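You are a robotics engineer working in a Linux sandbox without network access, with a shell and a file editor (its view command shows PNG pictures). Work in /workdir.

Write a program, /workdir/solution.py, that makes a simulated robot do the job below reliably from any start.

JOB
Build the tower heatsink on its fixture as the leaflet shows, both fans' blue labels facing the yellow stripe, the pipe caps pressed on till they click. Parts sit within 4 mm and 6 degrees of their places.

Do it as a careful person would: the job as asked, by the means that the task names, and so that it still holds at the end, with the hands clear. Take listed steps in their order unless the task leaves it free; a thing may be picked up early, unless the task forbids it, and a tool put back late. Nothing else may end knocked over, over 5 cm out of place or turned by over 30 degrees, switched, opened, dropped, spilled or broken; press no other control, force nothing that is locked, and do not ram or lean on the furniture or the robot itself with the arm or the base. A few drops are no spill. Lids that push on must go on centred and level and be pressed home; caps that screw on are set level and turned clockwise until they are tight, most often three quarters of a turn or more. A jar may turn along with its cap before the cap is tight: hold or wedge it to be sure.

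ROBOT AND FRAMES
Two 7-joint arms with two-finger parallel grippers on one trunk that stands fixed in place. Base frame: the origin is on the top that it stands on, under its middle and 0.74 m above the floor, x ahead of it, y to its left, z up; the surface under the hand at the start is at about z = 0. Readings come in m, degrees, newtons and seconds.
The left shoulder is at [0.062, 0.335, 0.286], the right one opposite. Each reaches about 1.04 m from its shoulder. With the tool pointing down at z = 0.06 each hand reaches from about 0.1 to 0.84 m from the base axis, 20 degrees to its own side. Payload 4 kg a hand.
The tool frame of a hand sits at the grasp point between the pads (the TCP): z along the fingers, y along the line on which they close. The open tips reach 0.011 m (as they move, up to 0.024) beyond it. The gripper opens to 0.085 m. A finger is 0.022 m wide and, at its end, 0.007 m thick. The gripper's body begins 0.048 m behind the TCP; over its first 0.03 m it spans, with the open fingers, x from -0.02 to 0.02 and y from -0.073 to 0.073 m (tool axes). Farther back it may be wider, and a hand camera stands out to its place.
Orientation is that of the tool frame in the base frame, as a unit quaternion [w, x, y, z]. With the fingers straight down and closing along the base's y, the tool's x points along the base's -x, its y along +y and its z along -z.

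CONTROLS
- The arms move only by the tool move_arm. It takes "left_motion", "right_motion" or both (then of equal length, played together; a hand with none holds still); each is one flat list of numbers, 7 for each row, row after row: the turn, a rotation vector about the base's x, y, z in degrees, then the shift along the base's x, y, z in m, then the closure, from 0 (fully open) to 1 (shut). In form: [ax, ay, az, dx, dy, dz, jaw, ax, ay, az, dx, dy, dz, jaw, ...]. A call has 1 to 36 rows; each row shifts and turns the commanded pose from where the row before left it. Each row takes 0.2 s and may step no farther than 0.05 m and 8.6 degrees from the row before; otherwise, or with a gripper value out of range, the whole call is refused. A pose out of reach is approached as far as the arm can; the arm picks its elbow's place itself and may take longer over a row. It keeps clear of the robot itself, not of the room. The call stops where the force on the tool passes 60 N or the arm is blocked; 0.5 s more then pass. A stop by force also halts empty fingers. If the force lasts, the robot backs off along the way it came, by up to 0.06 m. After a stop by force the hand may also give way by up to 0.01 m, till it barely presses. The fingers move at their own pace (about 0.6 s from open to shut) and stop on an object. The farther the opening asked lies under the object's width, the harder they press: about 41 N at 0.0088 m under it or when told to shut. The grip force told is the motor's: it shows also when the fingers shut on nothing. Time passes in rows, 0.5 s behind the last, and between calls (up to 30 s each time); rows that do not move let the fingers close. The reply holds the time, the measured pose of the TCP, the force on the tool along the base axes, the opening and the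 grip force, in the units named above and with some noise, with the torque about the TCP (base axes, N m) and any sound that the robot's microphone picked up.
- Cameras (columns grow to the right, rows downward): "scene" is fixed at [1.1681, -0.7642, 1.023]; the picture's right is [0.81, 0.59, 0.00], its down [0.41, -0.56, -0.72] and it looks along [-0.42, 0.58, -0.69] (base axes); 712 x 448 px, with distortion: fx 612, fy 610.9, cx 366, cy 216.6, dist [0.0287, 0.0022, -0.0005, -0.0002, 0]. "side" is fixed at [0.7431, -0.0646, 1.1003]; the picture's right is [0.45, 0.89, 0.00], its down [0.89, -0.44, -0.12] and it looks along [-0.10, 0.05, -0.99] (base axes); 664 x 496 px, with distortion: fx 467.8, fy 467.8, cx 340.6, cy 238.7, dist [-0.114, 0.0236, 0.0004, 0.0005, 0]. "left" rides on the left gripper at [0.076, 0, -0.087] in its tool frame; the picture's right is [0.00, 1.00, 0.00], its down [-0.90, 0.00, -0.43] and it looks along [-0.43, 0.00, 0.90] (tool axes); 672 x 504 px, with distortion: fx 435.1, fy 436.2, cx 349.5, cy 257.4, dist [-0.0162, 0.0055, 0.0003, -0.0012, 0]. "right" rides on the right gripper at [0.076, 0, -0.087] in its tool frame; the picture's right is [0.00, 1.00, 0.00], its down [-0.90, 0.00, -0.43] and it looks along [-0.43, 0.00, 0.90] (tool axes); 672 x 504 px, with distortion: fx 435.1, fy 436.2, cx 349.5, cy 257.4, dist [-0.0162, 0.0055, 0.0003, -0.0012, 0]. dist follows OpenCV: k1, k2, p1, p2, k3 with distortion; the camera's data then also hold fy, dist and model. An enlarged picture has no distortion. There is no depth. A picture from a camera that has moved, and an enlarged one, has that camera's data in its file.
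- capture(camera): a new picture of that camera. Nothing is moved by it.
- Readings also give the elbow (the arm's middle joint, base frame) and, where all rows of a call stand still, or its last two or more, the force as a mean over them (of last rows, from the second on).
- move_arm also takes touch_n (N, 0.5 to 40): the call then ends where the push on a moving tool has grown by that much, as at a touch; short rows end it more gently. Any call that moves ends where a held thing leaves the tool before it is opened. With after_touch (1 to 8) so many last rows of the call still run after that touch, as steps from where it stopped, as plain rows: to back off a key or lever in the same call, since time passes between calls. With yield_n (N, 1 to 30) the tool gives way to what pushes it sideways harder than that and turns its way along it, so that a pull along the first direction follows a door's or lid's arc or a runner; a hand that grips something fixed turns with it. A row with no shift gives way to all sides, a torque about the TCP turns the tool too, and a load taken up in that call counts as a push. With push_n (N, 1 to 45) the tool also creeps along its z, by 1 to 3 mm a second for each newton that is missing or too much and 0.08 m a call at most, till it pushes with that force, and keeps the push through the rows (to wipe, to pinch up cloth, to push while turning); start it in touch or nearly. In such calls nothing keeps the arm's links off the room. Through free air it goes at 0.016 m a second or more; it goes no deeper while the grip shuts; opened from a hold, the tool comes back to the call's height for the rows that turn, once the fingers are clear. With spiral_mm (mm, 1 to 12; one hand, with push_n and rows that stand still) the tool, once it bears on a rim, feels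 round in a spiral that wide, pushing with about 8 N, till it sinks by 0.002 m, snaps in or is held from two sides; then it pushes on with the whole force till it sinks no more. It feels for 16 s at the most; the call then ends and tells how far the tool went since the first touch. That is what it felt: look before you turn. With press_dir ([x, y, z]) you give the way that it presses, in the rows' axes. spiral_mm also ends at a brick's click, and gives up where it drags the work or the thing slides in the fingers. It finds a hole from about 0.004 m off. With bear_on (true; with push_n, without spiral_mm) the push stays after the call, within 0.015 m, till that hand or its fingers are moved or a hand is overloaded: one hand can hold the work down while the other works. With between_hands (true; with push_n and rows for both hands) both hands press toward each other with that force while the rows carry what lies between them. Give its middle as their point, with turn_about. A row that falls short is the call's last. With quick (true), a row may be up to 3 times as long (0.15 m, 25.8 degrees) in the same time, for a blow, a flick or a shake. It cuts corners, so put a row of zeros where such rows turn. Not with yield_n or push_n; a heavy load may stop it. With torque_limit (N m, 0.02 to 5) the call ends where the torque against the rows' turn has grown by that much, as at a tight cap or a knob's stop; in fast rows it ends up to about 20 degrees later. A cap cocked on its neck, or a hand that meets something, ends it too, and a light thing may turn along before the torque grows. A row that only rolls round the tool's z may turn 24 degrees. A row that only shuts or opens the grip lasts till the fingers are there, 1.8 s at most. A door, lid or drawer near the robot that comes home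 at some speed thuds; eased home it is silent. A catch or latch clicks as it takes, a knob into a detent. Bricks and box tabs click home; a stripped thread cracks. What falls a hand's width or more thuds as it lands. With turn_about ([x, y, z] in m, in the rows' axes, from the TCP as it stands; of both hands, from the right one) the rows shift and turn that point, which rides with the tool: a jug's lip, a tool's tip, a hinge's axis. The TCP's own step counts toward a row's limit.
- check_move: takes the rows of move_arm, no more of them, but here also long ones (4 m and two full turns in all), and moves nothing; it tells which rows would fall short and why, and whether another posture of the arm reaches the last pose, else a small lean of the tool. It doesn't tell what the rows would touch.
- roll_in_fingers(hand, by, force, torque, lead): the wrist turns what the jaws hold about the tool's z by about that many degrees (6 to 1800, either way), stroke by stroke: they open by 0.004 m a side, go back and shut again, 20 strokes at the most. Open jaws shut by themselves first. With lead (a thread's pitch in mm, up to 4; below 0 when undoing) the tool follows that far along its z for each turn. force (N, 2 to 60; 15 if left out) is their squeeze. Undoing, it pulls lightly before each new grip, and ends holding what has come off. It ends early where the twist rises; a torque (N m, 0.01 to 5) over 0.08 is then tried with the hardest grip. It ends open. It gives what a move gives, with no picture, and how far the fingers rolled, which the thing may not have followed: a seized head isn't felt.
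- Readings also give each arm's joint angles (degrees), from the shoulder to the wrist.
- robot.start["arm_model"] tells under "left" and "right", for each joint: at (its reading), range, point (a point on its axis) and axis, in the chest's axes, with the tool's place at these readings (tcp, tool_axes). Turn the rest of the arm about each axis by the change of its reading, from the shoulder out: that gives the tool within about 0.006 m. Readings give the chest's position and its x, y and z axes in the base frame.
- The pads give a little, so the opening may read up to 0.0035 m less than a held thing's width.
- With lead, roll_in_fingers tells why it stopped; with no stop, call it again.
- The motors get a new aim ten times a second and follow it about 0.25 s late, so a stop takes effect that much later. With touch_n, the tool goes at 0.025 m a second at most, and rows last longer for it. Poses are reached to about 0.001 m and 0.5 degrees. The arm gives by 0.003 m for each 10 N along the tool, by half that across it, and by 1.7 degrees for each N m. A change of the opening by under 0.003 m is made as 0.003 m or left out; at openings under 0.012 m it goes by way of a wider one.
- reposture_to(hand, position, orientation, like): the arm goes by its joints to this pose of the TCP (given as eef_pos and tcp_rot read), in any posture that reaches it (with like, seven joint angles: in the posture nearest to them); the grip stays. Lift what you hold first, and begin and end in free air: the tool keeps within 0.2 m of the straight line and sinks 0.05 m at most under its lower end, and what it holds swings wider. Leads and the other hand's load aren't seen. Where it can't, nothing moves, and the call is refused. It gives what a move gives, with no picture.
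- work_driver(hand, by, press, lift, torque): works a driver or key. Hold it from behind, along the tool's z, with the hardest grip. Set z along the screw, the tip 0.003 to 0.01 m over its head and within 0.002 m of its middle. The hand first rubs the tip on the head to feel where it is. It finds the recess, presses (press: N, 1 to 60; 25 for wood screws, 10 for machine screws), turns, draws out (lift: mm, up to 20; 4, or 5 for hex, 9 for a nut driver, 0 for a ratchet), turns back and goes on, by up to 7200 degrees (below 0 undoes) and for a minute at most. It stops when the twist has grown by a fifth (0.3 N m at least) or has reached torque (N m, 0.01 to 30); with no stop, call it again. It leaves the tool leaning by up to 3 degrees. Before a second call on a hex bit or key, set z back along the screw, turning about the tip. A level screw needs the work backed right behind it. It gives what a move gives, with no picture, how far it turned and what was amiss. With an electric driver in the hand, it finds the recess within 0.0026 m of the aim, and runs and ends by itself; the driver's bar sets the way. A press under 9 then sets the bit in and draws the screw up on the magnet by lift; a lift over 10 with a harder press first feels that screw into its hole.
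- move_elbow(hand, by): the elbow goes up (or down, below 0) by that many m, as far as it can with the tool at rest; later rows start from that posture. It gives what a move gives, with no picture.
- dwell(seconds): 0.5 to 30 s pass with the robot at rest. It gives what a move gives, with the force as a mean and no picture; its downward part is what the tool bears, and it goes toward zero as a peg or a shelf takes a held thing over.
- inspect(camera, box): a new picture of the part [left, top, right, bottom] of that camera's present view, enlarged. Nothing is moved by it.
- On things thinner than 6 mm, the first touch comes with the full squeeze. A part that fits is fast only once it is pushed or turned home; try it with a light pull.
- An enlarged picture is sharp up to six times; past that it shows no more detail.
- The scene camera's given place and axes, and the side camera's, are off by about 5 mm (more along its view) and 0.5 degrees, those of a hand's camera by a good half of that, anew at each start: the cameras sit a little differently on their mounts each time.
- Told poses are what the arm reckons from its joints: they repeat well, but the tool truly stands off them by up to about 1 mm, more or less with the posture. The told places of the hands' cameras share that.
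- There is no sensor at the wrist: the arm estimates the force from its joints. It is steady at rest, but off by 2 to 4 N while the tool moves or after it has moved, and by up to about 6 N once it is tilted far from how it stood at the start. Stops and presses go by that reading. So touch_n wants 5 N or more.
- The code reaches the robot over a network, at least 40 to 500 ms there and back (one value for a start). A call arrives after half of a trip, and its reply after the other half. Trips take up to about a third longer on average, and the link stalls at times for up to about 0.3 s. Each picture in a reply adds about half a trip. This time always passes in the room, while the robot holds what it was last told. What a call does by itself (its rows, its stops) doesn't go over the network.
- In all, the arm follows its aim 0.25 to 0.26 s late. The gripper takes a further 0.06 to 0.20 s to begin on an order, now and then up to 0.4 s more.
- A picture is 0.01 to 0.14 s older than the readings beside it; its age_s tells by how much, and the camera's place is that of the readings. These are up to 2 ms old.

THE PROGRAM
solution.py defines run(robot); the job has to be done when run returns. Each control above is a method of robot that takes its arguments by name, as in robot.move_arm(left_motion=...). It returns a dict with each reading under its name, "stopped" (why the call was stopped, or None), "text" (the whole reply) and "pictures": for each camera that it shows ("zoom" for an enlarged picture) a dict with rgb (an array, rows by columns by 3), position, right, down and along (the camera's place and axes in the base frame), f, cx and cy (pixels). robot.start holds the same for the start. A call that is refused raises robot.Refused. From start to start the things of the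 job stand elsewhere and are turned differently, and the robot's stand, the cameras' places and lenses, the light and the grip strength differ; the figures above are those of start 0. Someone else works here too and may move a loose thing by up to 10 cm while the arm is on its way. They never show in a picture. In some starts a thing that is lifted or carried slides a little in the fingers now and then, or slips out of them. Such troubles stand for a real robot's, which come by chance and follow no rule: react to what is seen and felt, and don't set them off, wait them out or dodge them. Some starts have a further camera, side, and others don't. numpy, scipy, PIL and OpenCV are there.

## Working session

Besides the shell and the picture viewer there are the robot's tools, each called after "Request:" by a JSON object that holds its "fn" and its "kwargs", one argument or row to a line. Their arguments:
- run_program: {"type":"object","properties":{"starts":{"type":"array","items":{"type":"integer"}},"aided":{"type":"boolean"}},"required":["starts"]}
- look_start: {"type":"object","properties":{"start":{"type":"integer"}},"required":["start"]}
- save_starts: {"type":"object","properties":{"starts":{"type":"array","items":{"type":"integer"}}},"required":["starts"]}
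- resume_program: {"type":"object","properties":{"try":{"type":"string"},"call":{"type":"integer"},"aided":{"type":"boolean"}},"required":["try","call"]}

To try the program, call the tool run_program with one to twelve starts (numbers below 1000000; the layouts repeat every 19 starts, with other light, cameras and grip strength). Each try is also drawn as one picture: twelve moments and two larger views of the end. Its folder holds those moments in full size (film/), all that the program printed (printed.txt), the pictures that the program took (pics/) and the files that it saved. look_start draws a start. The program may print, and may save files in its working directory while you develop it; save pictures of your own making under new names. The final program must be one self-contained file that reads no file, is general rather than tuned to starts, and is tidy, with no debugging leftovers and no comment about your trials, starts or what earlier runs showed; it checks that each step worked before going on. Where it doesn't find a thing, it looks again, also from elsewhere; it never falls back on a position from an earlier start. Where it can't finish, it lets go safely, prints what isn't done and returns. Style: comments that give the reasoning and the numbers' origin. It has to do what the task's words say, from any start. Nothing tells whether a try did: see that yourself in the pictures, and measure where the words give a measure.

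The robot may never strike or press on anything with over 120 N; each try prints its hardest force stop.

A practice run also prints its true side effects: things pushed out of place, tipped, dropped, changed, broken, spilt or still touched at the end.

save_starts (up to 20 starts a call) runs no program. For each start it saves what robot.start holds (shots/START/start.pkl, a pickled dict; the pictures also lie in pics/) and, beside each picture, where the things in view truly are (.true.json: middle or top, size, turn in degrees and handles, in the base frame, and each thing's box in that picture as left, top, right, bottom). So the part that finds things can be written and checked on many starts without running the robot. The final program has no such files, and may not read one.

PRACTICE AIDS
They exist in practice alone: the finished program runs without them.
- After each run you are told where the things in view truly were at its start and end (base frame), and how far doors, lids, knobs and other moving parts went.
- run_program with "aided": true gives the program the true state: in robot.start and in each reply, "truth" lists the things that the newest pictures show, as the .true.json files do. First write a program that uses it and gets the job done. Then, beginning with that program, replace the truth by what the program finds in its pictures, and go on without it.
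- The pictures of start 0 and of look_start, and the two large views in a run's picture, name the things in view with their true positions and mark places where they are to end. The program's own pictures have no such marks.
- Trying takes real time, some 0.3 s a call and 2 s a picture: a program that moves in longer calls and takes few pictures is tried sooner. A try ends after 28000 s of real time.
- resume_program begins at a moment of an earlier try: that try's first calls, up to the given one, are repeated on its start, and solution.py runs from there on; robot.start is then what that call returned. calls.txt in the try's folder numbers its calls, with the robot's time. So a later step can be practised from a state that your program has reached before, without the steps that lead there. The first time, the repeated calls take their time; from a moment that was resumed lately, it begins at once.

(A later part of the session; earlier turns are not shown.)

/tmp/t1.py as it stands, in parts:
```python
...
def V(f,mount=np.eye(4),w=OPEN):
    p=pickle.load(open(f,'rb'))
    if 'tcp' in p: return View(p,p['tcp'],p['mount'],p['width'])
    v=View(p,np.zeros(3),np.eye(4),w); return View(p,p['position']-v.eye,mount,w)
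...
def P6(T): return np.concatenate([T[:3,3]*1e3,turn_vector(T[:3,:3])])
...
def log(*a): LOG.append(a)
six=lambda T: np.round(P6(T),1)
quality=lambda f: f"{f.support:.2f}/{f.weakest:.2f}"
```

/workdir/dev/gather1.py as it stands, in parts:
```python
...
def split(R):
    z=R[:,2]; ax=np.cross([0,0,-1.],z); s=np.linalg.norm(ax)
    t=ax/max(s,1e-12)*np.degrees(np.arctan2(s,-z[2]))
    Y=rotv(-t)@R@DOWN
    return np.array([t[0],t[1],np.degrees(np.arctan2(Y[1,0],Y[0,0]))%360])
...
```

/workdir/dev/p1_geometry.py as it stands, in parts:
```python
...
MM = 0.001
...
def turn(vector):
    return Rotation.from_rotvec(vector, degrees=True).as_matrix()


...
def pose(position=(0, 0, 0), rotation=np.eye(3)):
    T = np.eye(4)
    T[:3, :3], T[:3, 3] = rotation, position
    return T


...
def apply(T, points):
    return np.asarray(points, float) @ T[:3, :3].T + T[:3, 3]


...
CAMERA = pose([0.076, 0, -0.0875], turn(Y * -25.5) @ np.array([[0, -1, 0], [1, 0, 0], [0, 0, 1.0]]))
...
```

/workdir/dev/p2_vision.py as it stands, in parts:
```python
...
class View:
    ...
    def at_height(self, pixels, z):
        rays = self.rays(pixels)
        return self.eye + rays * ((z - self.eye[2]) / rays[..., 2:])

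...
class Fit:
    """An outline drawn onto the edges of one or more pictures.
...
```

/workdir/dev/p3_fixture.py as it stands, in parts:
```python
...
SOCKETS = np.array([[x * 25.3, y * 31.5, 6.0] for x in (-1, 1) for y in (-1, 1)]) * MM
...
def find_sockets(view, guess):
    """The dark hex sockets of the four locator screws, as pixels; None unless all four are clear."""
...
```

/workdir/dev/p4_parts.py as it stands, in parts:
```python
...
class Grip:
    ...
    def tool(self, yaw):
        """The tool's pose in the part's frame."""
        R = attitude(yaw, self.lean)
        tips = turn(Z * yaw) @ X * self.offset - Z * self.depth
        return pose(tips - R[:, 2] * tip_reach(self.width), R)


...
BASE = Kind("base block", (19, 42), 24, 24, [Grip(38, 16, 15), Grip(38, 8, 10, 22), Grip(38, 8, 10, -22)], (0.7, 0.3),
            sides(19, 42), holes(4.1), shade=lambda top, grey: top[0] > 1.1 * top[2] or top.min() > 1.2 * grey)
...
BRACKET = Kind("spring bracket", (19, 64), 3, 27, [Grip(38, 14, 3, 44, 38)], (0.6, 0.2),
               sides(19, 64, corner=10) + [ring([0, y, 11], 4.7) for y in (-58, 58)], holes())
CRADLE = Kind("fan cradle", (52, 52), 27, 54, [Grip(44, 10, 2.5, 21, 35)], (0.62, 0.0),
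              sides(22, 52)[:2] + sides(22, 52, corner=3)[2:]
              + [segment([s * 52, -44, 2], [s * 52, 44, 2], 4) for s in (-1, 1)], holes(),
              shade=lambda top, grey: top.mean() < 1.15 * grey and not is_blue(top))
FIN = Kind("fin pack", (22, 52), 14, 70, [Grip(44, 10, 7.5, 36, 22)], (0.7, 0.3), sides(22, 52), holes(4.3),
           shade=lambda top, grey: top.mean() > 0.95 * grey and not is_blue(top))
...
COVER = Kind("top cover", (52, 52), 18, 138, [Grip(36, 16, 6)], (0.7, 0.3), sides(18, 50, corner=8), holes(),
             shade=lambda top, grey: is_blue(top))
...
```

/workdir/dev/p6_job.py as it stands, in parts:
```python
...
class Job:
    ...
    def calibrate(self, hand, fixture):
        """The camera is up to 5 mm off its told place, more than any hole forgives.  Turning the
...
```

View /tmp/m.png

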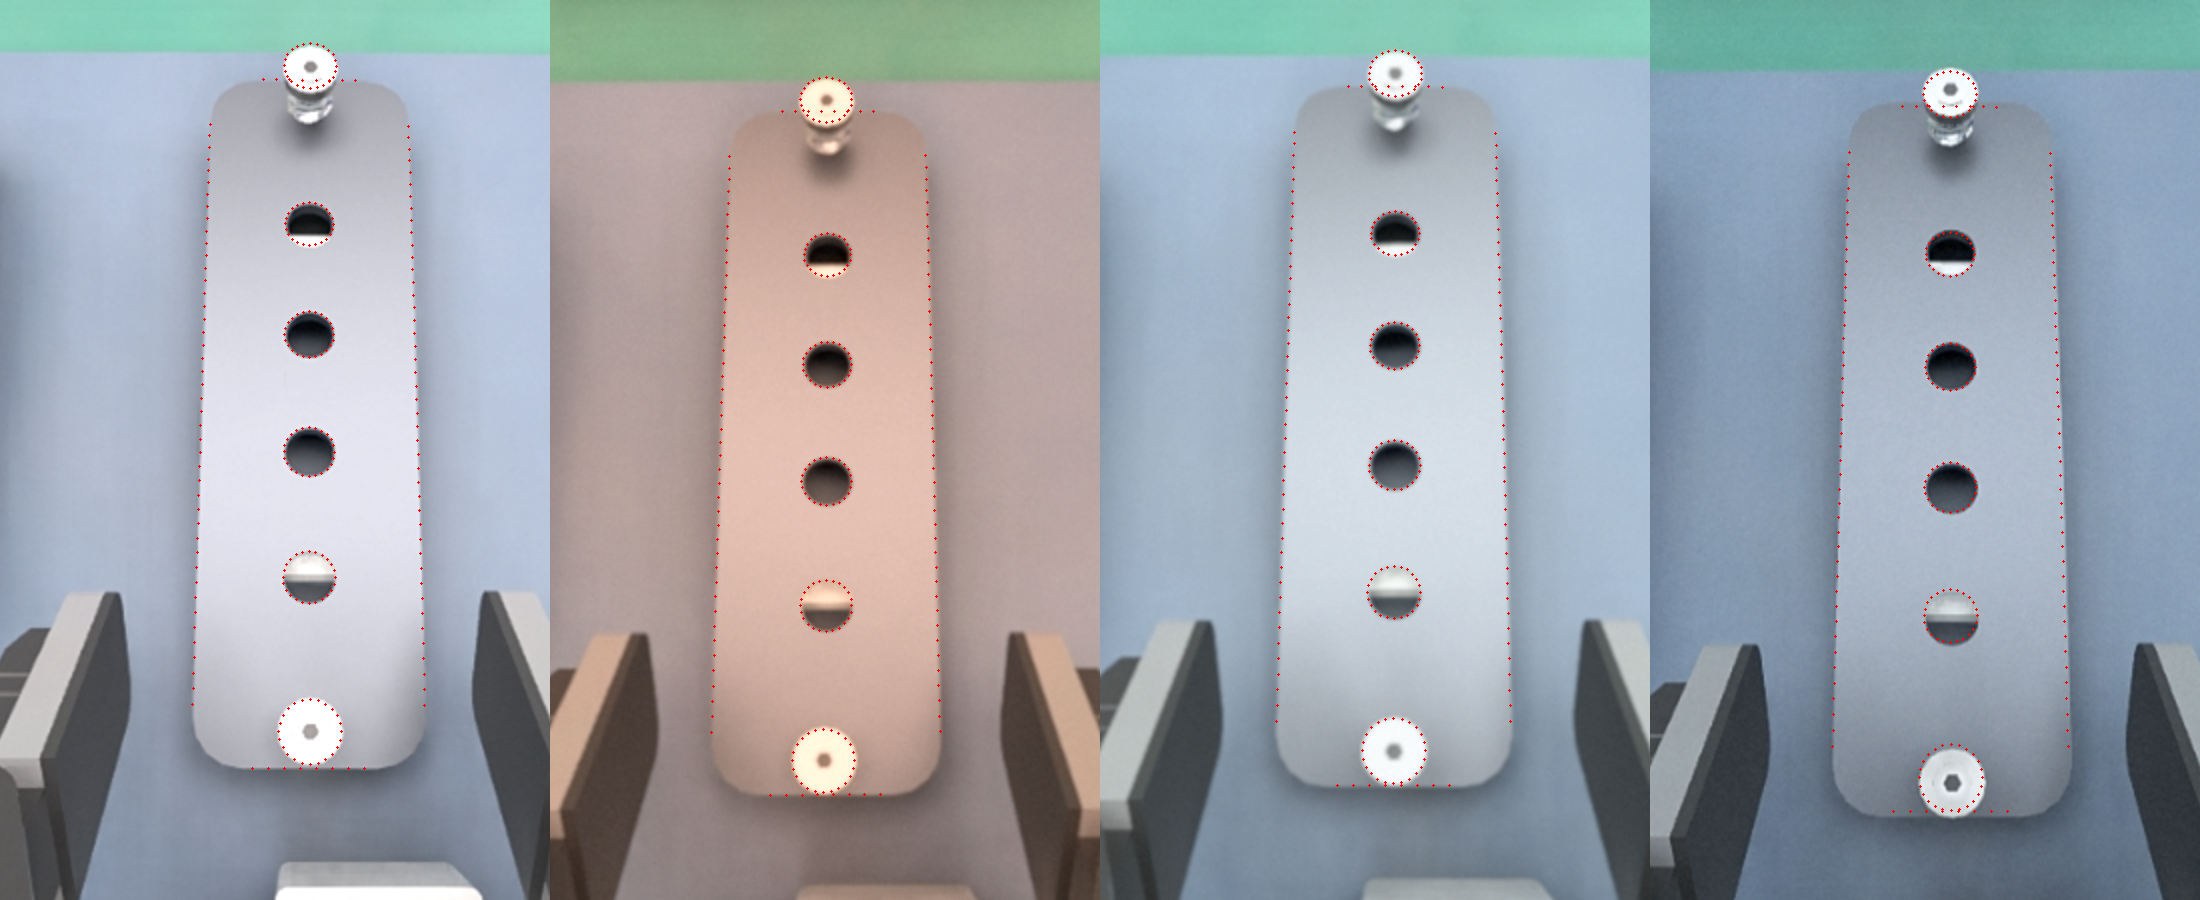

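```bash
cd /workdir && grep -h "^cal" runs/015_start*/log.txt; sed -n 1,60p runs/015_start6/log.txt | cut -c1-200 | grep -v "mv l" | head -50; grep -E "^(close|held|seat|entry)" runs/015_start6/log.txt | head -30
```

```text
cal left 6 [ 2.6  0.1  1.6 -0.  -0.3 -0.2] [499.4 -50.   17.9   0.    0.    0. ] 0.071
cal right 6 [-1.9  2.8  2.1  0.   0.4 -0.1] [500.1 -49.2  18.3   0.    0.    0.2] 0.142
cal left 6 [-0.1  1.8 -0.7  0.   0.2  0.1] [500.2 -49.8  17.9   0.    0.    0.1] 0.067
cal right 6 [ 3.8 -2.2 -0.1  0.2 -0.1  0.1] [500.3 -50.3  18.    0.    0.   -0. ] 0.13
cal left 6 [ 0.1 -0.1 -1.3 -0.1  0.2 -0.3] [500.2   0.5  18.2   0.    0.    0. ] 0.124
cal right 6 [-1.1 -0.4  3.5  0.1  0.4 -0.1] [500.3  -0.3  18.2   0.    0.    0.1] 0.103
cal left 6 [ 0.  -0.1  5.1  0.1 -0.2  0. ] [499.8 -49.9  17.7   0.    0.    0. ] 0.074
cal right 6 [ 0.8  0.2  3.4  0.1 -0.1  0.2] [499.7 -49.9  18.    0.    0.    0. ] 0.077
cal left 6 [-2.3 -0.3  5.5  0.1  0.  -0.1] [500.2 -49.7  18.1   0.    0.    0.1] 0.084
cal right 6 [0.1 0.1 1.6 0.3 0.2 0.1] [499.9 -49.8  17.8   0.    0.    0.1] 0.133
cal left 6 [-0.8 -0.6 -2.7 -0.2 -0.1 -0.1] [499.6 -50.9  18.1   0.    0.   -0.1] 0.118
cal right 6 [-1.2  2.3 -3.7  0.1  0.   0.2] [499.6 -50.1  18.6   0.    0.   -0.1] 0.108
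cal left 6 [ 2.8 -2.1 -3.3 -0.   0.3 -0.1] [499.9   0.2  18.4   0.    0.   -0.1] 0.103
cal right 6 [-0.9 -3.5  4.7  0.1  0.4  0.2] [500.2   0.9  18.7   0.    0.   -0.1] 0.483
cal right 6 [-0.2 -4.   5.3  0.   0.2  0.2] [500.2   0.9  18.2   0.    0.   -0.1] 0.485
cal right 6 [-1.2 -3.8  5.4  0.1  0.4  0.2] [500.1   1.   18.3   0.    0.   -0. ] 0.548
cal left 6 [ 0.1 -0.1 -1.2  0.2 -0.1  0.2] [550.3   0.6  18.2   0.    0.    0.1] 0.085
cal right 6 [ 4.7  1.2  0.9 -0.2 -0.1  0. ] [550.    0.2  17.9   0.    0.   -0.1] 0.083
      mv r 11.7 [ 372.5 -268.7  327.8] d [ 0.   0.  -0.1] F [-0.2 -0.1 -0.2] w 85.2 q [120 -32  73 103  30  88 130]  
      mv r 12.6 [ 372.7 -268.6  350.4] d [0.2 0.1 0.4] F [-0.4  1.4  1.4] w 85.2 q [119 -31  72  99  29  91 131]  
cal left 6 [ 2.8 -2.1 -3.3 -0.   0.3 -0.1] [499.9   0.2  18.4   0.    0.   -0.1] 0.103
      mv r 59.5 [500.  -52.4 201.7] d [0.1 0.5 0. ] F [0.8 0.  0.3] w 85.2 q [  38   33    9   80   -5   67 -118]  
      mv r 64.7 [552.9   0.3 201.8] d [-0.1  0.1  0.1] F [-1.3 -1.2  1.1] w 85.2 q [ 29  44 -11  61   8  75 -39]  
      mv r 70.0 [559.5  53.3 201.7] d [-0.4 -0.1  0. ] F [-0.2 -1.8  1.3] w 85.2 q [ 27  52 -30  49  23  83  41]  
      mv r 72.5 [439.2  53.  201.8] d [-0.7 -0.4  0.1] F [-0.4 -0.4  1.3] w 85.2 q [ 28  40 -31  75  20  71  30]  
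      mv r 75.6 [499.7 -64.7 197.9] d [-0.2 -0.2 -0. ] F [-2.3 -2.8  1.3] w 85.2 q [-23  42 -55  99  -1  40  71]  
      mv r 78.7 [499.   53.4 201. ] d [-0.9  0.  -0.7] F [-2.2  0.6  0.8] w 85.2 q [ 27  45 -30  63  21  76  36]  
cal right 6 [-0.9 -3.5  4.7  0.1  0.4  0.2] [500.2   0.9  18.7   0.    0.   -0.1] 0.483
      mv r 86.6 [518.9 -52.5 225.2] d [-1.   0.4 23.5] F [0.4 1.2 1.1] w 85.2 q [  37   34   11   74   -6   72 -115]  
      mv r 88.1 [519.  -52.9 201.2] d [-0.9  0.  -0.5] F [0.7 0.3 0.3] w 85.2 q [  38   36   11   77   -7   68 -116]  
      mv r 93.2 [572.   -0.  202.1] d [-1.  -0.2  0.4] F [-0.3  0.   1.6] w 85.2 q [ 29  46  -8  56   6  78 -36]  
      mv r 98.5 [578.7  52.6 201.2] d [-1.2 -0.8 -0.5] F [-0.9  1.1  1.7] w 85.2 q [ 28  54 -24  43  19  85  45]  
      mv r 101.0 [458.6  53.4 201.8] d [-1.3  0.   0.1] F [-0.6  0.   1.2] w 85.2 q [ 29  41 -28  71  19  72  33]  
      mv r 104.1 [518.8 -65.2 198. ] d [-1.1 -0.7  0.1] F [-2.4 -1.8  1.7] w 85.2 q [-20  42 -50  96  -5  42  76]  
      mv r 107.2 [518.6  53.  202.1] d [-1.3 -0.4  0.4] F [-1.  -1.   1.1] w 85.2 q [ 28  46 -26  60  19  77  39]  
cal right 6 [-0.2 -4.   5.3  0.   0.2  0.2] [500.2   0.9  18.2   0.    0.   -0.1] 0.485
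      mv r 115.1 [479.  -52.6 225.5] d [-0.9  0.3 23.8] F [-0.4  0.2  0.3] w 85.2 q [  43   30   16   82   -9   69 -115]  
      mv r 116.6 [478.5 -53.3 201.6] d [-1.4 -0.4 -0.1] F [0.8 0.3 2.7] w 85.2 q [  44   31   16   85   -9   65 -116]  
      mv r 121.7 [531.4  -0.4 202. ] d [-1.6 -0.6  0.3] F [-1.5  1.2  1.9] w 85.2 q [ 33  41  -4  67   3  72 -37]  
      mv r 127.0 [538.   52.1 201.5] d [-1.9 -1.3 -0.2] F [ 0.  -0.2  0. ] w 85.2 q [ 28  49 -25  55  19  80  41]  
      mv r 129.5 [420.   53.6 202. ] d [0.1 0.2 0.3] F [0.  0.6 1.6] w 85.2 q [ 32  37 -26  78  17  69  31]  
      mv r 132.6 [480.4 -64.2 198. ] d [0.5 0.3 0.1] F [-0.7 -0.9  1.9] w 85.2 q [-21  37 -49 103 -11  38  79]  
      mv r 135.7 [480.2  53.6 202.4] d [0.3 0.2 0.7] F [ 0.2 -1.1  1.2] w 85.2 q [ 30  42 -24  67  17  74  37]  
cal right 6 [-1.2 -3.8  5.4  0.1  0.4  0.2] [500.1   1.   18.3   0.    0.   -0. ] 0.548
---- base block [0, 0, 0] 135.7
      mv r 142.0 [ 472.5 -289.4  338.8] d [ 0.3 -0.3  0.2] F [-1.2  0.8  1.8] w 85.2 q [  7  -2   0 108   4  49  -9]  
survey base block [ 587.2 -194.3   30.     0.     0.     0. ] q 0.90/1.00
survey base block [ 511.8 -197.2   30.     0.     0.    -0.7] q 0.64/0.13
survey base block [ 510.8 -241.2   30.     0.     0.    -1.3] q 0.51/0.13
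      mv r 148.8 [ 587.5 -194.5  225.6] d [ 0.3 -0.2  0.6] F [-0.7 -1.   1.5] w 85.2 q [  6  37 -15  71  10  74  69]  
      mv r 153.2 [ 587.6 -194.6  144. ] d [ 0.4 -0.3  0.6] F [-0.8  1.2  0.3] w 85.2 q [  6  41 -15  79  11  62  67] {'touch_n': 10} 
close base block [ 585.1 -194.6   30.     0.     0.    -0. ] q 0.89/1.00 #27
      mv r 157.5 [ 585.8 -194.4   68.7] d [0.7 0.2 0.3] F [-1.2  0.2 -0.2] w 54.0 q [  6  47 -14  84  12  51  66] {'touch_n': 10} 
close base block [ 585.  -195.5   30.     0.     0.    -0.1] q 0.83/0.75 #28
      mv r 158.9 [ 585.9 -195.5   68.8] d [ 0.9 -0.   0.4] F [-0.7 -0.5  1. ] w 54.0 q [  6  47 -14  84  12  51  66]  
      mv r 159.8 [ 585.8 -195.4   68.8] d [0.8 0.1 0.4] F [-0.7 -0.4  0.9] w 54.0 q [  6  47 -14  84  12  51  66]  
      mv r 160.8 [ 585.1 -195.6   67.6] d [ 0.1 -0.1 -0.8] F [-0.1 -0.4  0.5] w 54.3 q [  6  47 -14  84  13  51  66]  
      mv r 163.3 [ 584.6 -195.4   37.4] d [-0.4  0.1 -1. ] F [-0.2  0.3  2.1] w 54.0 q [  7  50 -13  85  13  47  66] {'touch_n': 9} 
      mv r 165.1 [ 585.2 -195.4   37.8] d [ 0.2  0.1 -0.6] F [ 0.3 -0.5  1.3] w 38.1 q [  7  50 -13  85  13  47  66]  
      mv r 166.6 [ 584.6 -195.3   67.8] d [-0.4  0.2 -0.6] F [ 0.4 -0.1 -2.7] w 38.1 q [  6  47 -14  84  13  51  66]  
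      mv r 171.6 [500.2   0.4  65.6] d [-0.  -0.6 -0.5] F [ 0.6 -0.3  0. ] w 38.1 q [ 28  48 -15  82  14  52  43]  
held base block [ 0.4 -0.6 -0.8 -0.1  0.2 -0.1] q 0.98/0.96 #29
      mv r 172.8 [500.7  -0.4  64.4] d [-0.1 -1.  -0.9] F [-0.3  0.4 -0.7] w 38.1 q [ 28  48 -15  82  14  52  43]  
      mv r 173.8 [501.5   0.8  65.3] d [0.7 0.2 0. ] F [ 0.6  0.5 -1.5] w 38.1 q [ 28  48 -15  81  14  52  43]  
      mv r 174.7 [500.5   0.4  65.5] d [-0.3 -0.2  0.2] F [ 0.1  0.5 -1.1] w 38.1 q [ 28  48 -15  82  14  52  43]  
      mv r 177.7 [500.4   0.5  50.3] d [-0.4 -0.1 -0.8] F [ 1.5  1.5 -2.1] w 38.1 q [ 28  50 -15  82  14  50  43] {'touch_n': 7} 
entry False 1.0 [ 1.5  1.5 -2.1]
      mv r 179.7 [500.6   0.3  50. ] d [-0.2 -0.3  6. ] F [ 0.1  2.2 -1.1] w 38.1 q [ 28  50 -15  82  14  50  43] {'touch_n': 6} ["stopped in row 7 (right hand): the force on the tool changed by as mu
close base block [ 585.1 -194.6   30.     0.     0.    -0. ] q 0.89/1.00 #27
close base block [ 585.  -195.5   30.     0.     0.    -0.1] q 0.83/0.75 #28
held base block [ 0.4 -0.6 -0.8 -0.1  0.2 -0.1] q 0.98/0.96 #29
entry False 1.0 [ 1.5  1.5 -2.1]
seat True 0.7 [ 0.1  2.2 -1.1] [-0.2 -0.3  0.7  0.1  0.3  0.1]
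seated base block [ 0.1  0.9  0.7 -0.  -0.   0.1] q 1.00/1.00 #30
close heat pipe [ 520.5 -328.8  158.     0.     0.     0. ] q 0.93/0.89 #32
close heat pipe [ 520.3 -329.7  158.     0.     0.     0. ] q 0.83/0.71 #33
held heat pipe [ 0.  -0.4  0.6 -0.4  0.2 -0. ] q 0.96/1.00 #34
entry False 8.4 [-0.3 -0.7  1.9]
seat True -0.1 [-1.5 -0.7  0.8] [-0.3 -0.1 -0.1 -0.2 -0.2 -0. ]
seated heat pipe [ 0.1 -0.2  0.   0.   0.   0. ] q 0.98/1.00 #35
close heat pipe [ 520.3 -289.1  158.     0.     0.     0. ] q 0.92/0.89 #36
close heat pipe [ 519.9 -289.7  158.     0.     0.     0. ] q 0.94/0.89 #37
held heat pipe [ 0.  -0.6 -0.5 -0.1  0.3 -0. ] q 0.98/1.00 #38
entry False 7.9 [-0.5  0.6  1.5]
seat True -0.1 [-0.8 -1.8  0.3] [ 0.2 -0.1 -0.1  0.3  0.  -0.1]
seated heat pipe [-0.1  0.   0.   0.   0.   0. ] q 0.94/0.88 #39
close heat pipe [ 520.6 -369.   158.     0.     0.     0. ] q 0.97/0.94 #40
close heat pipe [ 520.1 -369.7  158.     0.     0.     0. ] q 0.86/0.71 #41
held heat pipe [-0.  -0.5 -0.7 -0.3  0.1 -0. ] q 0.97/0.95 #42
entry False 7.5 [-0.9  0.4  0.9]
seat True 0.1 [0.8 0.1 2.4] [-0.2 -0.1  0.1 -0.3 -0.1  0.1]
seated heat pipe [-0.4 -0.2  0.   0.   0.   0. ] q 0.91/1.00 #43
close heat pipe [ 520.5 -408.9  158.     0.     0.     0. ] q 0.99/1.00 #44
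close heat pipe [ 520.2 -409.9  158.     0.     0.     0. ] q 0.92/0.88 #45
held heat pipe [ 0.  -0.5  0.5 -0.1  0.3 -0. ] q 0.96/1.00 #46
entry True 19.9 [-0.6  0.7  2.2]
seat True 19.9 [-0.6  0.7  2.2] [ 0.6  0.6 19.9  0.3  0.1 -0. ]
held heat pipe [ 0.2 -0.1  0.   0.  -0.1  0. ] q 0.98/1.00 #47
```

```bash
cd /workdir && cat > /tmp/t10.py <<'EOF'
exec(open('/tmp/t1.py').read())
import re
K={k.name:k for k in (BASE,BRACKET,CRADLE,FIN,COVER)}
for d in sorted(glob.glob('runs/015_start*')):
    seen=defaultdict(int); print(d)
    for l in open(d+'/log.txt'):
        m=re.match(r'close (.*?) \[',l)
        if m and m.group(1) in K:
            kind=K[m.group(1)]; seen[kind]+=1
            if seen[kind]>2: continue
            v=[float(x) for x in re.search(r'\[(.*?)\]',l).group(1).split()]; k=int(l.split('#')[1])
            view=V(f'{d}/v{k:03d}.pkl'); T=pose(np.array(v[:3])*MM,turn(v[3:]))
            f0=Fit([view],kind.outline,T,[3,3,0,0,0,3]); f=Fit([view],kind.outline,T,[3,3,3,0,0,3]);  g=Fit([view],kind.outline,T,[3,3,3,2,2,3]); 
            print('  ',kind.name[:8].ljust(8),k,quality(f0),np.array(v[:3]),'| z free',quality(f),(P6(f.pose)-v)[:3],'| all',quality(g),(P6(g.pose)-v))
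EOF
python3 /tmp/t10.py
```

```text
runs/015_start1
   base blo 15 1.00/1.00 [ 585.  -244.2   30. ] | z free 1.00/1.00 [0.   0.1  0.23] | all 1.00/1.00 [-0.    0.11  0.26  0.04 -0.21  0.04]
   base blo 16 1.00/1.00 [ 584.8 -244.4   30. ] | z free 1.00/1.00 [0.   0.18 0.33] | all 1.00/1.00 [-0.01  0.18  0.34  0.   -0.4   0.02]
   spring b 37 0.92/0.79 [ 510.3 -244.3   17. ] | z free 0.92/0.79 [-0.03  0.02 -0.05] | all 0.93/0.79 [-0.03  0.01 -0.02 -0.08 -0.2   0.03]
   spring b 38 0.82/0.50 [ 509.8 -244.4   17. ] | z free 0.90/0.75 [ 0.04  0.05 -0.23] | all 0.94/0.83 [ 0.04  0.06 -0.29 -0.28 -0.02  0.04]
   fan crad 42 0.97/0.91 [ 395.3 -239.5   33. ] | z free 0.99/0.96 [ 0.03 -0.04  0.13] | all 0.99/0.98 [ 0.03 -0.02  0.35 -0.39 -0.14  0.05]
   fan crad 43 0.90/0.95 [ 394.9 -239.6   33. ] | z free 0.90/0.95 [ 0.04  0.   -0.24] | all 0.90/0.95 [ 0.04  0.01 -0.21 -0.03  0.29 -0.01]
   fin pack 47 1.00/1.00 [528.9 169.8  20. ] | z free 1.00/1.00 [ 0.01 -0.06  0.42] | all 1.00/1.00 [ 0.01 -0.03  0.4  -0.22 -0.02  0.01]
   fin pack 48 1.00/1.00 [528.9 169.9  20. ] | z free 1.00/1.00 [0.01 0.01 0.26] | all 1.00/1.00 [ 0.02  0.05  0.24 -0.18  0.15  0.  ]
   top cove 77 1.00/1.00 [ 410.2 -399.8   24. ] | z free 1.00/1.00 [0.02 0.03 0.06] | all 1.00/1.00 [ 0.02  0.01 -0.04 -0.12 -0.1   0.03]
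   top cove 78 1.00/1.00 [ 409.9 -399.6   24. ] | z free 1.00/1.00 [ 0.02 -0.05 -0.03] | all 1.00/1.00 [ 0.02 -0.09 -0.13 -0.12 -0.19 -0.05]
runs/015_start13
   base blo 15 0.99/1.00 [ 585.2 -245.    30. ] | z free 0.99/1.00 [0.04 0.05 0.16] | all 0.99/1.00 [0.04 0.06 0.22 0.07 0.09 0.03]
   base blo 16 1.00/1.00 [ 585.1 -245.1   30. ] | z free 0.99/1.00 [0.01 0.1  0.36] | all 0.99/1.00 [ 0.01  0.06  0.29 -0.08  0.12 -0.08]
   spring b 37 0.91/0.75 [ 510.1 -245.3   17. ] | z free 0.91/0.75 [ 0.03 -0.06  0.2 ] | all 0.91/0.75 [ 0.03 -0.06  0.19  0.04  0.06  0.04]
   spring b 38 0.88/0.71 [ 510.3 -245.3   17. ] | z free 0.90/0.71 [-0.01  0.04 -0.2 ] | all 0.90/0.71 [ 0.    0.04 -0.2  -0.03  0.27  0.03]
   fan crad 42 0.97/0.98 [ 395.  -240.4   33. ] | z free 0.99/0.96 [-0.04 -0.01  0.35] | all 0.98/0.95 [-0.04 -0.    0.42 -0.11 -0.07 -0.01]
   fan crad 43 0.90/1.00 [ 395.1 -240.3   33. ] | z free 0.89/0.88 [-0.05  0.05 -0.13] | all 0.90/1.00 [-0.06  0.04 -0.11  0.09 -0.75 -0.01]
   fin pack 47 1.00/1.00 [507.1 140.5  20. ] | z free 1.00/1.00 [-0.01 -0.   -0.05] | all 1.00/1.00 [-0.01  0.01 -0.05 -0.07 -0.12 -0.03]
   fin pack 48 1.00/1.00 [507.2 140.8  20. ] | z free 1.00/1.00 [-0.   -0.04  0.06] | all 1.00/1.00 [-0.   -0.03  0.06 -0.06  0.04  0.05]
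   top cove 82 1.00/1.00 [ 410.2 -400.1   24. ] | z free 1.00/1.00 [-0.03  0.13  0.28] | all 1.00/1.00 [-0.03  0.14  0.31  0.04  0.06  0.02]
   top cove 83 1.00/1.00 [ 410.1 -400.3   24. ] | z free 1.00/1.00 [0.01 0.03 0.11] | all 1.00/1.00 [ 0.01  0.03  0.1  -0.01  0.15 -0.01]
runs/015_start14
   base blo 15 0.99/1.00 [ 584.7 -195.3   30. ] | z free 0.99/1.00 [-0.05  0.02 -0.04] | all 0.99/1.00 [-0.05  0.05  0.07  0.12 -0.03  0.02]
   base blo 18 1.00/1.00 [ 584.8 -195.3   30.3] | z free 1.00/1.00 [-0.04 -0.04 -0.13] | all 1.00/1.00 [-0.04  0.09  0.14  0.32  0.11 -0.  ]
   spring b 39 0.89/0.71 [ 510.2 -195.3   17. ] | z free 0.89/0.71 [-0.03 -0.08  0.28] | all 0.89/0.71 [-0.04 -0.08  0.32 -0.09 -0.15 -0.03]
   spring b 40 0.88/0.75 [ 509.9 -195.2   17. ] | z free 0.88/0.71 [ 0.01 -0.03  0.11] | all 0.91/0.75 [ 0.   -0.03  0.08 -0.26 -0.18 -0.03]
   fan crad 44 0.96/0.96 [ 395.  -190.2   33. ] | z free 0.98/0.98 [ 0.03 -0.    0.21] | all 0.90/0.95 [ 0.03  0.    0.22 -0.04  0.54  0.  ]
   fan crad 45 0.83/0.31 [ 394.4 -190.3   33. ] | z free 0.87/0.71 [-0.03 -0.02  0.05] | all 0.90/0.98 [-0.02 -0.04  0.08  0.04  0.79  0.01]
   fin pack 49 1.00/1.00 [384.7 350.4  20. ] | z free 1.00/1.00 [ 0.02 -0.03  0.31] | all 1.00/1.00 [ 0.02 -0.02  0.3  -0.1   0.22  0.02]
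   fin pack 50 1.00/1.00 [384.9 350.6  20. ] | z free 1.00/1.00 [0.01 0.03 0.21] | all 1.00/1.00 [ 0.01  0.06  0.2  -0.13  0.11  0.01]
   top cove 79 1.00/1.00 [ 409.6 -349.9   24. ] | z free 1.00/1.00 [0.01 0.09 0.18] | all 1.00/1.00 [ 0.01  0.08  0.14 -0.04 -0.05  0.  ]
   top cove 80 1.00/1.00 [ 409.5 -350.5   24. ] | z free 1.00/1.00 [-0.02  0.19  0.36] | all 1.00/1.00 [-0.02  0.19  0.36  0.01  0.04  0.  ]
runs/015_start16
   base blo 15 0.99/1.00 [ 584.4 -244.9   30. ] | z free 0.99/1.00 [0.03 0.12 0.26] | all 0.99/1.00 [0.03 0.16 0.39 0.14 0.04 0.05]
   base blo 16 1.00/1.00 [ 584.7 -245.2   30. ] | z free 0.99/1.00 [0.04 0.08 0.22] | all 0.99/1.00 [0.04 0.1  0.26 0.05 0.06 0.05]
runs/015_start2
   base blo 15 1.00/1.00 [ 584.9 -244.7   30. ] | z free 1.00/1.00 [0.03 0.09 0.17] | all 1.00/1.00 [0.03 0.11 0.25 0.08 0.07 0.02]
   base blo 16 1.00/1.00 [ 585.  -244.7   30. ] | z free 1.00/1.00 [0.02 0.1  0.1 ] | all 1.00/1.00 [ 0.02  0.16  0.24  0.17 -0.01  0.04]
   spring b 37 0.90/0.71 [ 509.7 -245.1   17. ] | z free 0.89/0.71 [-0.04 -0.06  0.09] | all 0.90/0.75 [-0.04 -0.06  0.07  0.07 -0.03 -0.01]
   spring b 38 0.93/0.75 [ 509.7 -245.    17. ] | z free 0.86/0.50 [-0.03 -0.07  0.32] | all 0.89/0.75 [-0.03 -0.07  0.2  -0.34 -0.06 -0.03]
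   fan crad 45 0.94/0.87 [ 394.9 -239.9   33. ] | z free 1.00/1.00 [ 0.04 -0.05  0.49] | all 0.95/0.98 [ 0.03 -0.05  0.5  -0.09 -0.7  -0.02]
   fan crad 46 0.14/0.00 [ 401.7 -231.7   33. ] | z free 0.15/0.00 [-0.22 -0.15  0.28] | all 0.15/0.00 [-0.21 -0.19  0.32  0.03 -0.07  0.01]
   fin pack 55 1.00/1.00 [384.9 300.4  20. ] | z free 1.00/1.00 [-0.03 -0.05  0.4 ] | all 1.00/1.00 [-0.03 -0.03  0.39 -0.17  0.1   0.02]
   fin pack 56 0.88/1.00 [385.1 300.7  20. ] | z free 1.00/1.00 [ 0.04 -0.14  0.59] | all 1.00/1.00 [ 0.05 -0.08  0.57 -0.24  0.13  0.04]
   top cove 85 1.00/1.00 [ 410.  -400.1   24. ] | z free 1.00/1.00 [0.01 0.06 0.12] | all 1.00/1.00 [ 0.01  0.06  0.13  0.   -0.01  0.03]
   top cove 86 1.00/1.00 [ 410.  -400.1   24. ] | z free 1.00/1.00 [-0.04  0.09  0.12] | all 1.00/1.00 [-0.04  0.09  0.12  0.   -0.04  0.02]
runs/015_start5
   base blo 15 1.00/1.00 [ 584.7 -245.    30. ] | z free 1.00/1.00 [-0.01  0.19  0.55] | all 1.00/1.00 [-0.    0.22  0.64  0.1   0.03  0.04]
   base blo 16 1.00/1.00 [ 584.5 -245.2   30. ] | z free 1.00/1.00 [0.03 0.36 0.54] | all 1.00/1.00 [0.03 0.4  0.62 0.09 0.09 0.04]
   spring b 37 0.90/0.75 [ 509.6 -245.    17. ] | z free 0.90/0.75 [ 0.03 -0.07  0.55] | all 0.90/0.75 [ 0.02 -0.07  0.52  0.08 -0.08 -0.03]
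   spring b 38 0.83/0.38 [ 509.7 -244.8   17. ] | z free 0.90/0.75 [ 0.02 -0.3   0.74] | all 0.94/0.75 [ 0.02 -0.29  0.69 -0.2   0.    0.04]
   fan crad 42 0.79/0.00 [ 394.5 -239.8   33. ] | z free 1.00/1.00 [-0.02 -0.08  1.01] | all 1.00/1.00 [-0.02 -0.08  1.04 -0.06 -0.02  0.02]
   fan crad 43 0.69/0.00 [ 394.7 -240.    33. ] | z free 0.87/0.44 [ 0.03 -0.04  0.84] | all 0.90/1.00 [ 0.04 -0.07  0.8   0.19  0.65  0.07]
   fin pack 47 1.00/1.00 [508.4 153.7  20. ] | z free 1.00/1.00 [-0.    0.02  0.73] | all 1.00/1.00 [-0.    0.04  0.73 -0.2   0.05  0.01]
   fin pack 48 0.89/1.00 [508.1 154.   20. ] | z free 1.00/1.00 [ 0.02 -0.05  0.59] | all 1.00/1.00 [ 0.01 -0.01  0.59 -0.21 -0.18 -0.  ]
   top cove 77 1.00/1.00 [ 409.5 -400.2   24. ] | z free 1.00/1.00 [-0.03  0.22  0.56] | all 1.00/1.00 [-0.03  0.21  0.54 -0.03 -0.05  0.03]
   top cove 78 1.00/1.00 [ 409.6 -400.3   24. ] | z free 1.00/1.00 [-0.02  0.38  0.56] | all 1.00/1.00 [-0.02  0.38  0.57  0.02  0.05  0.06]
runs/015_start6
   base blo 27 0.89/1.00 [ 585.1 -194.6   30. ] | z free 1.00/1.00 [-0.    0.49  1.08] | all 1.00/1.00 [ 0.    0.59  1.39  0.31 -0.04 -0.07]
   base blo 28 0.84/0.75 [ 585.  -195.5   30. ] | z free 1.00/1.00 [0.07 0.81 1.06] | all 1.00/1.00 [ 0.07  0.94  1.32  0.27 -0.08 -0.03]
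   spring b 50 0.60/0.25 [ 512.  -194.7   17. ] | z free 0.92/0.75 [ 0.07 -0.49  2.31] | all 0.93/0.75 [ 0.06 -0.49  2.23  0.29 -0.37 -0.04]
   spring b 51 0.51/0.23 [ 511.3 -195.2   17. ] | z free 0.93/0.92 [ 0.15 -0.44  1.76] | all 0.93/0.75 [ 0.14 -0.44  1.76  0.29 -0.32 -0.06]
runs/015_start7
   base blo 15 1.00/1.00 [ 635.  -194.7   30. ] | z free 1.00/1.00 [-0.03 -0.16 -0.44] | all 1.00/1.00 [-0.03 -0.13 -0.35  0.11 -0.02  0.01]
   base blo 16 1.00/1.00 [ 635.1 -194.9   30. ] | z free 1.00/1.00 [0.02 0.03 0.05] | all 1.00/1.00 [ 0.02 -0.   -0.01 -0.07  0.13  0.01]
   spring b 39 0.87/0.71 [ 559.9 -194.7   17. ] | z free 0.87/0.75 [ 0.    0.07 -0.13] | all 0.88/0.75 [ 0.01  0.07 -0.17  0.07  0.13 -0.04]
   spring b 40 0.86/0.62 [ 559.9 -194.9   17. ] | z free 0.88/0.71 [-0.03  0.1  -0.25] | all 0.90/0.75 [-0.03  0.11 -0.28 -0.38  0.17 -0.03]
   fan crad 44 0.99/0.98 [ 444.8 -190.    33. ] | z free 1.00/1.00 [ 0.04  0.07 -0.2 ] | all 0.99/0.98 [ 0.04  0.07 -0.02 -0.25 -0.08  0.03]
   fan crad 45 0.97/0.98 [ 445.2 -190.    33. ] | z free 0.86/0.71 [-0.05  0.03 -0.3 ] | all 0.89/0.94 [-0.07  0.02 -0.26  0.08 -0.81 -0.07]
   fin pack 49 1.00/1.00 [406.9 205.7  20. ] | z free 1.00/1.00 [ 0.02 -0.01  0.46] | all 1.00/1.00 [ 0.02 -0.    0.45 -0.07 -0.06 -0.04]
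   fin pack 50 1.00/1.00 [407.2 205.9  20. ] | z free 1.00/1.00 [-0.04 -0.04  0.28] | all 1.00/1.00 [-0.03 -0.03  0.28 -0.05  0.16  0.05]
   top cove 79 1.00/1.00 [ 460. -350.   24.] | z free 1.00/1.00 [ 0.03 -0.11 -0.32] | all 1.00/1.00 [ 0.03 -0.12 -0.36 -0.05  0.02  0.01]
   top cove 80 1.00/1.00 [ 460.2 -349.9   24. ] | z free 1.00/1.00 [-0.02 -0.08 -0.12] | all 1.00/1.00 [-0.01 -0.09 -0.12 -0.01  0.1  -0.02]
```

```bash
cd /workdir && cat > /tmp/t11.py <<'EOF'
exec(open('/tmp/t1.py').read())
import re
K={k.name:k for k in (BASE,BRACKET,CRADLE,FIN,COVER)}
for d in sorted(glob.glob('runs/015_start*')):
    L=open(d+'/log.txt').read().split('\n')
    cals=[l for l in L if l.startswith('cal')]
    v=[float(x) for x in re.findall(r'\[(.*?)\]',cals[0])[1].split()]; fx=pose(np.array(v[:3])*MM,turn(v[3:]))
    print(d)
    for h,first in (('left',2),('right',8)):
        S=[]
        for k in range(first,first+6):
            view=V(f'{d}/v{k:03d}.pkl'); S.append((view,find_sockets(view,fx)))
        out=[]
        for name,sub in (('all',S),('nolean',S[:4]+S[5:])):
            m,f,e=calibrate(sub,fx)
            res=[]
            for view,px in S:
                view.pose=view.tool@CAMERA@m
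                res.append((view.at_height(px,apply(f,SOCKETS)[0,2])-apply(f,SOCKETS)).mean(0)[:2]*1e3)
            zs=[]; hy=[]
            seen=defaultdict(int)
            for l in L:
                mm=re.match(r'close (.*?) \[',l)
                if mm and mm.group(1) in K and (mm.group(1)=='fin pack')==(h=='left'):
                    kind=K[mm.group(1)]; seen[kind]+=1
                    if seen[kind]!=2: continue
                    v=[float(x) for x in re.search(r'\[(.*?)\]',l).group(1).split()]; k=int(l.split('#')[1])
                    view=V(f'{d}/v{k:03d}.pkl'); view.pose=view.tool@CAMERA@m; T=pose(np.array(v[:3])*MM,turn(v[3:]))
                    zs.append(P6(Fit([view],kind.outline,T,[3,3,3,0,0,3]).pose)[2]-v[2])
            print('  ',h,name.ljust(6),six(m),six(f)[:3],round(e,3),'lean res',res[4],'max other',np.abs(res[:4]+res[5:]).max().round(2),'dz',np.array(zs))
EOF
python3 /tmp/t11.py
```

```text
runs/015_start1
   left all    [ 2.6  0.1  1.6 -0.  -0.3 -0.2] [499.4 -50.   17.9] 0.071 lean res [-0.01  0.  ] max other 0.12 dz [0.26]
   left nolean [ 2.7  0.3  1.4  0.  -0.3 -0.2] [499.4 -50.   18. ] 0.073 lean res [-0.01  0.07] max other 0.12 dz [0.46]
   right all    [-1.9  2.8  2.1  0.   0.4 -0.1] [500.1 -49.2  18.3] 0.142 lean res [0.22 0.  ] max other 0.21 dz [ 0.33 -0.23 -0.24 -0.03]
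   right nolean [-1.7  2.7  2.4  0.   0.3 -0. ] [500.1 -49.2  17.9] 0.131 lean res [0.3 0.2] max other 0.24 dz [ 0.01 -0.48 -0.51 -0.35]
runs/015_start13
   left all    [-0.1  1.8 -0.7  0.   0.2  0.1] [500.2 -49.8  17.9] 0.067 lean res [-0.05 -0.  ] max other 0.18 dz [0.06]
   left nolean [-0.   1.7 -0.5  0.   0.1  0.1] [500.2 -49.8  17.7] 0.071 lean res [-0.06 -0.11] max other 0.18 dz [-0.13]
   right all    [ 3.8 -2.2 -0.1  0.2 -0.1  0.1] [500.3 -50.3  18. ] 0.13 lean res [-0.16 -0.  ] max other 0.25 dz [ 0.36 -0.2  -0.13  0.11]
   right nolean [ 3.4 -2.3 -0.1  0.1 -0.   0.1] [500.3 -50.3  18. ] 0.131 lean res [-0.22 -0.01] max other 0.25 dz [ 0.37 -0.19 -0.12  0.12]
runs/015_start14
   left all    [ 0.1 -0.1 -1.3 -0.1  0.2 -0.3] [500.2   0.5  18.2] 0.124 lean res [-0.37 -0.  ] max other 0.15 dz [0.21]
   left nolean [ 0.8 -0.1 -1.3 -0.1  0.1 -0.3] [500.2   0.5  18.1] 0.05 lean res [-0.46 -0.02] max other 0.08 dz [0.18]
   right all    [-1.1 -0.4  3.5  0.1  0.4 -0.1] [500.3  -0.3  18.2] 0.103 lean res [ 0.26 -0.  ] max other 0.11 dz [-0.13  0.11  0.05  0.36]
   right nolean [-0.7 -0.1  3.2  0.1  0.3 -0.1] [500.2  -0.3  18.4] 0.062 lean res [ 0.34 -0.14] max other 0.1 dz [0.16 0.35 0.29 0.64]
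runs/015_start16
   left all    [ 0.  -0.1  5.1  0.1 -0.2  0. ] [499.8 -49.9  17.7] 0.074 lean res [-0.05  0.  ] max other 0.19 dz []
   left nolean [ 0.2  0.2  4.8  0.2 -0.2  0. ] [499.8 -49.9  18. ] 0.078 lean res [-0.07  0.17] max other 0.19 dz []
   right all    [ 0.8  0.2  3.4  0.1 -0.1  0.2] [499.7 -49.9  18. ] 0.077 lean res [-0.11  0.  ] max other 0.18 dz [0.22]
   right nolean [ 0.4  0.3  3.2  0.1 -0.   0.2] [499.7 -49.9  18. ] 0.073 lean res [-0.15 -0.05] max other 0.17 dz [0.34]
runs/015_start2
   left all    [-2.3 -0.3  5.5  0.1  0.  -0.1] [500.2 -49.7  18.1] 0.084 lean res [-0.2  0. ] max other 0.1 dz [0.6]
   left nolean [-1.8  0.   5.1  0.1 -0.  -0.1] [500.2 -49.7  18.4] 0.054 lean res [-0.27  0.21] max other 0.08 dz [0.98]
   right all    [0.1 0.1 1.6 0.3 0.2 0.1] [499.9 -49.8  17.8] 0.133 lean res [ 0.08 -0.  ] max other 0.29 dz [0.1  0.32 0.28 0.12]
   right nolean [0.2 0.5 1.2 0.3 0.1 0.1] [499.9 -49.8  18.2] 0.139 lean res [ 0.11 -0.21] max other 0.3 dz [0.52 0.66 0.44 0.55]
runs/015_start5
   left all    [-0.8 -0.6 -2.7 -0.2 -0.1 -0.1] [499.6 -50.9  18.1] 0.118 lean res [0.12 0.  ] max other 0.22 dz [0.59]
   left nolean [-0.8 -0.2 -2.7 -0.1 -0.1 -0.1] [499.6 -50.9  17.9] 0.109 lean res [ 0.15 -0.11] max other 0.23 dz [0.64]
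   right all    [-1.2  2.3 -3.7  0.1  0.   0.2] [499.6 -50.1  18.6] 0.108 lean res [-0.17  0.01] max other 0.17 dz [0.54 0.74 0.85 0.56]
   right nolean [-1.6  2.1 -3.   0.1  0.1  0.2] [499.6 -50.   17.7] 0.098 lean res [-0.23  0.54] max other 0.14 dz [-0.26  0.12  0.2  -0.25]
runs/015_start6
   left all    [ 2.8 -2.1 -3.4 -0.   0.3 -0.1] [499.9   0.2  18.4] 0.103 lean res [-0.23 -0.  ] max other 0.16 dz []
   left nolean [ 3.1 -2.1 -3.2 -0.   0.3 -0.1] [499.9   0.2  18.2] 0.078 lean res [-0.29 -0.14] max other 0.16 dz []
   right all    [-0.9 -3.5  4.7  0.1  0.4  0.2] [500.2   0.9  18.7] 0.483 lean res [ 1.51 -0.01] max other 0.41 dz [1.06 1.76]
   right nolean [ 0.2 -2.7  4.2  0.2  0.2  0.2] [500.1   0.9  18.9] 0.175 lean res [ 1.69 -0.16] max other 0.3 dz [1.52 2.16]
runs/015_start7
   left all    [ 0.1 -0.1 -1.2  0.2 -0.1  0.2] [550.3   0.6  18.2] 0.085 lean res [-0.09 -0.  ] max other 0.17 dz [0.29]
   left nolean [ 0.2 -0.  -1.2  0.2 -0.1  0.2] [550.3   0.6  18.2] 0.087 lean res [-0.12  0.  ] max other 0.18 dz [0.32]
   right all    [ 4.7  1.2  0.9 -0.2 -0.1  0. ] [550.    0.2  17.9] 0.083 lean res [ 0.02 -0.  ] max other 0.22 dz [ 0.05 -0.25 -0.3  -0.12]
   right nolean [ 4.9  1.2  0.8 -0.2 -0.1  0. ] [550.    0.2  18.1] 0.089 lean res [ 0.03 -0.09] max other 0.21 dz [ 0.16 -0.17 -0.21 -0.  ]
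```

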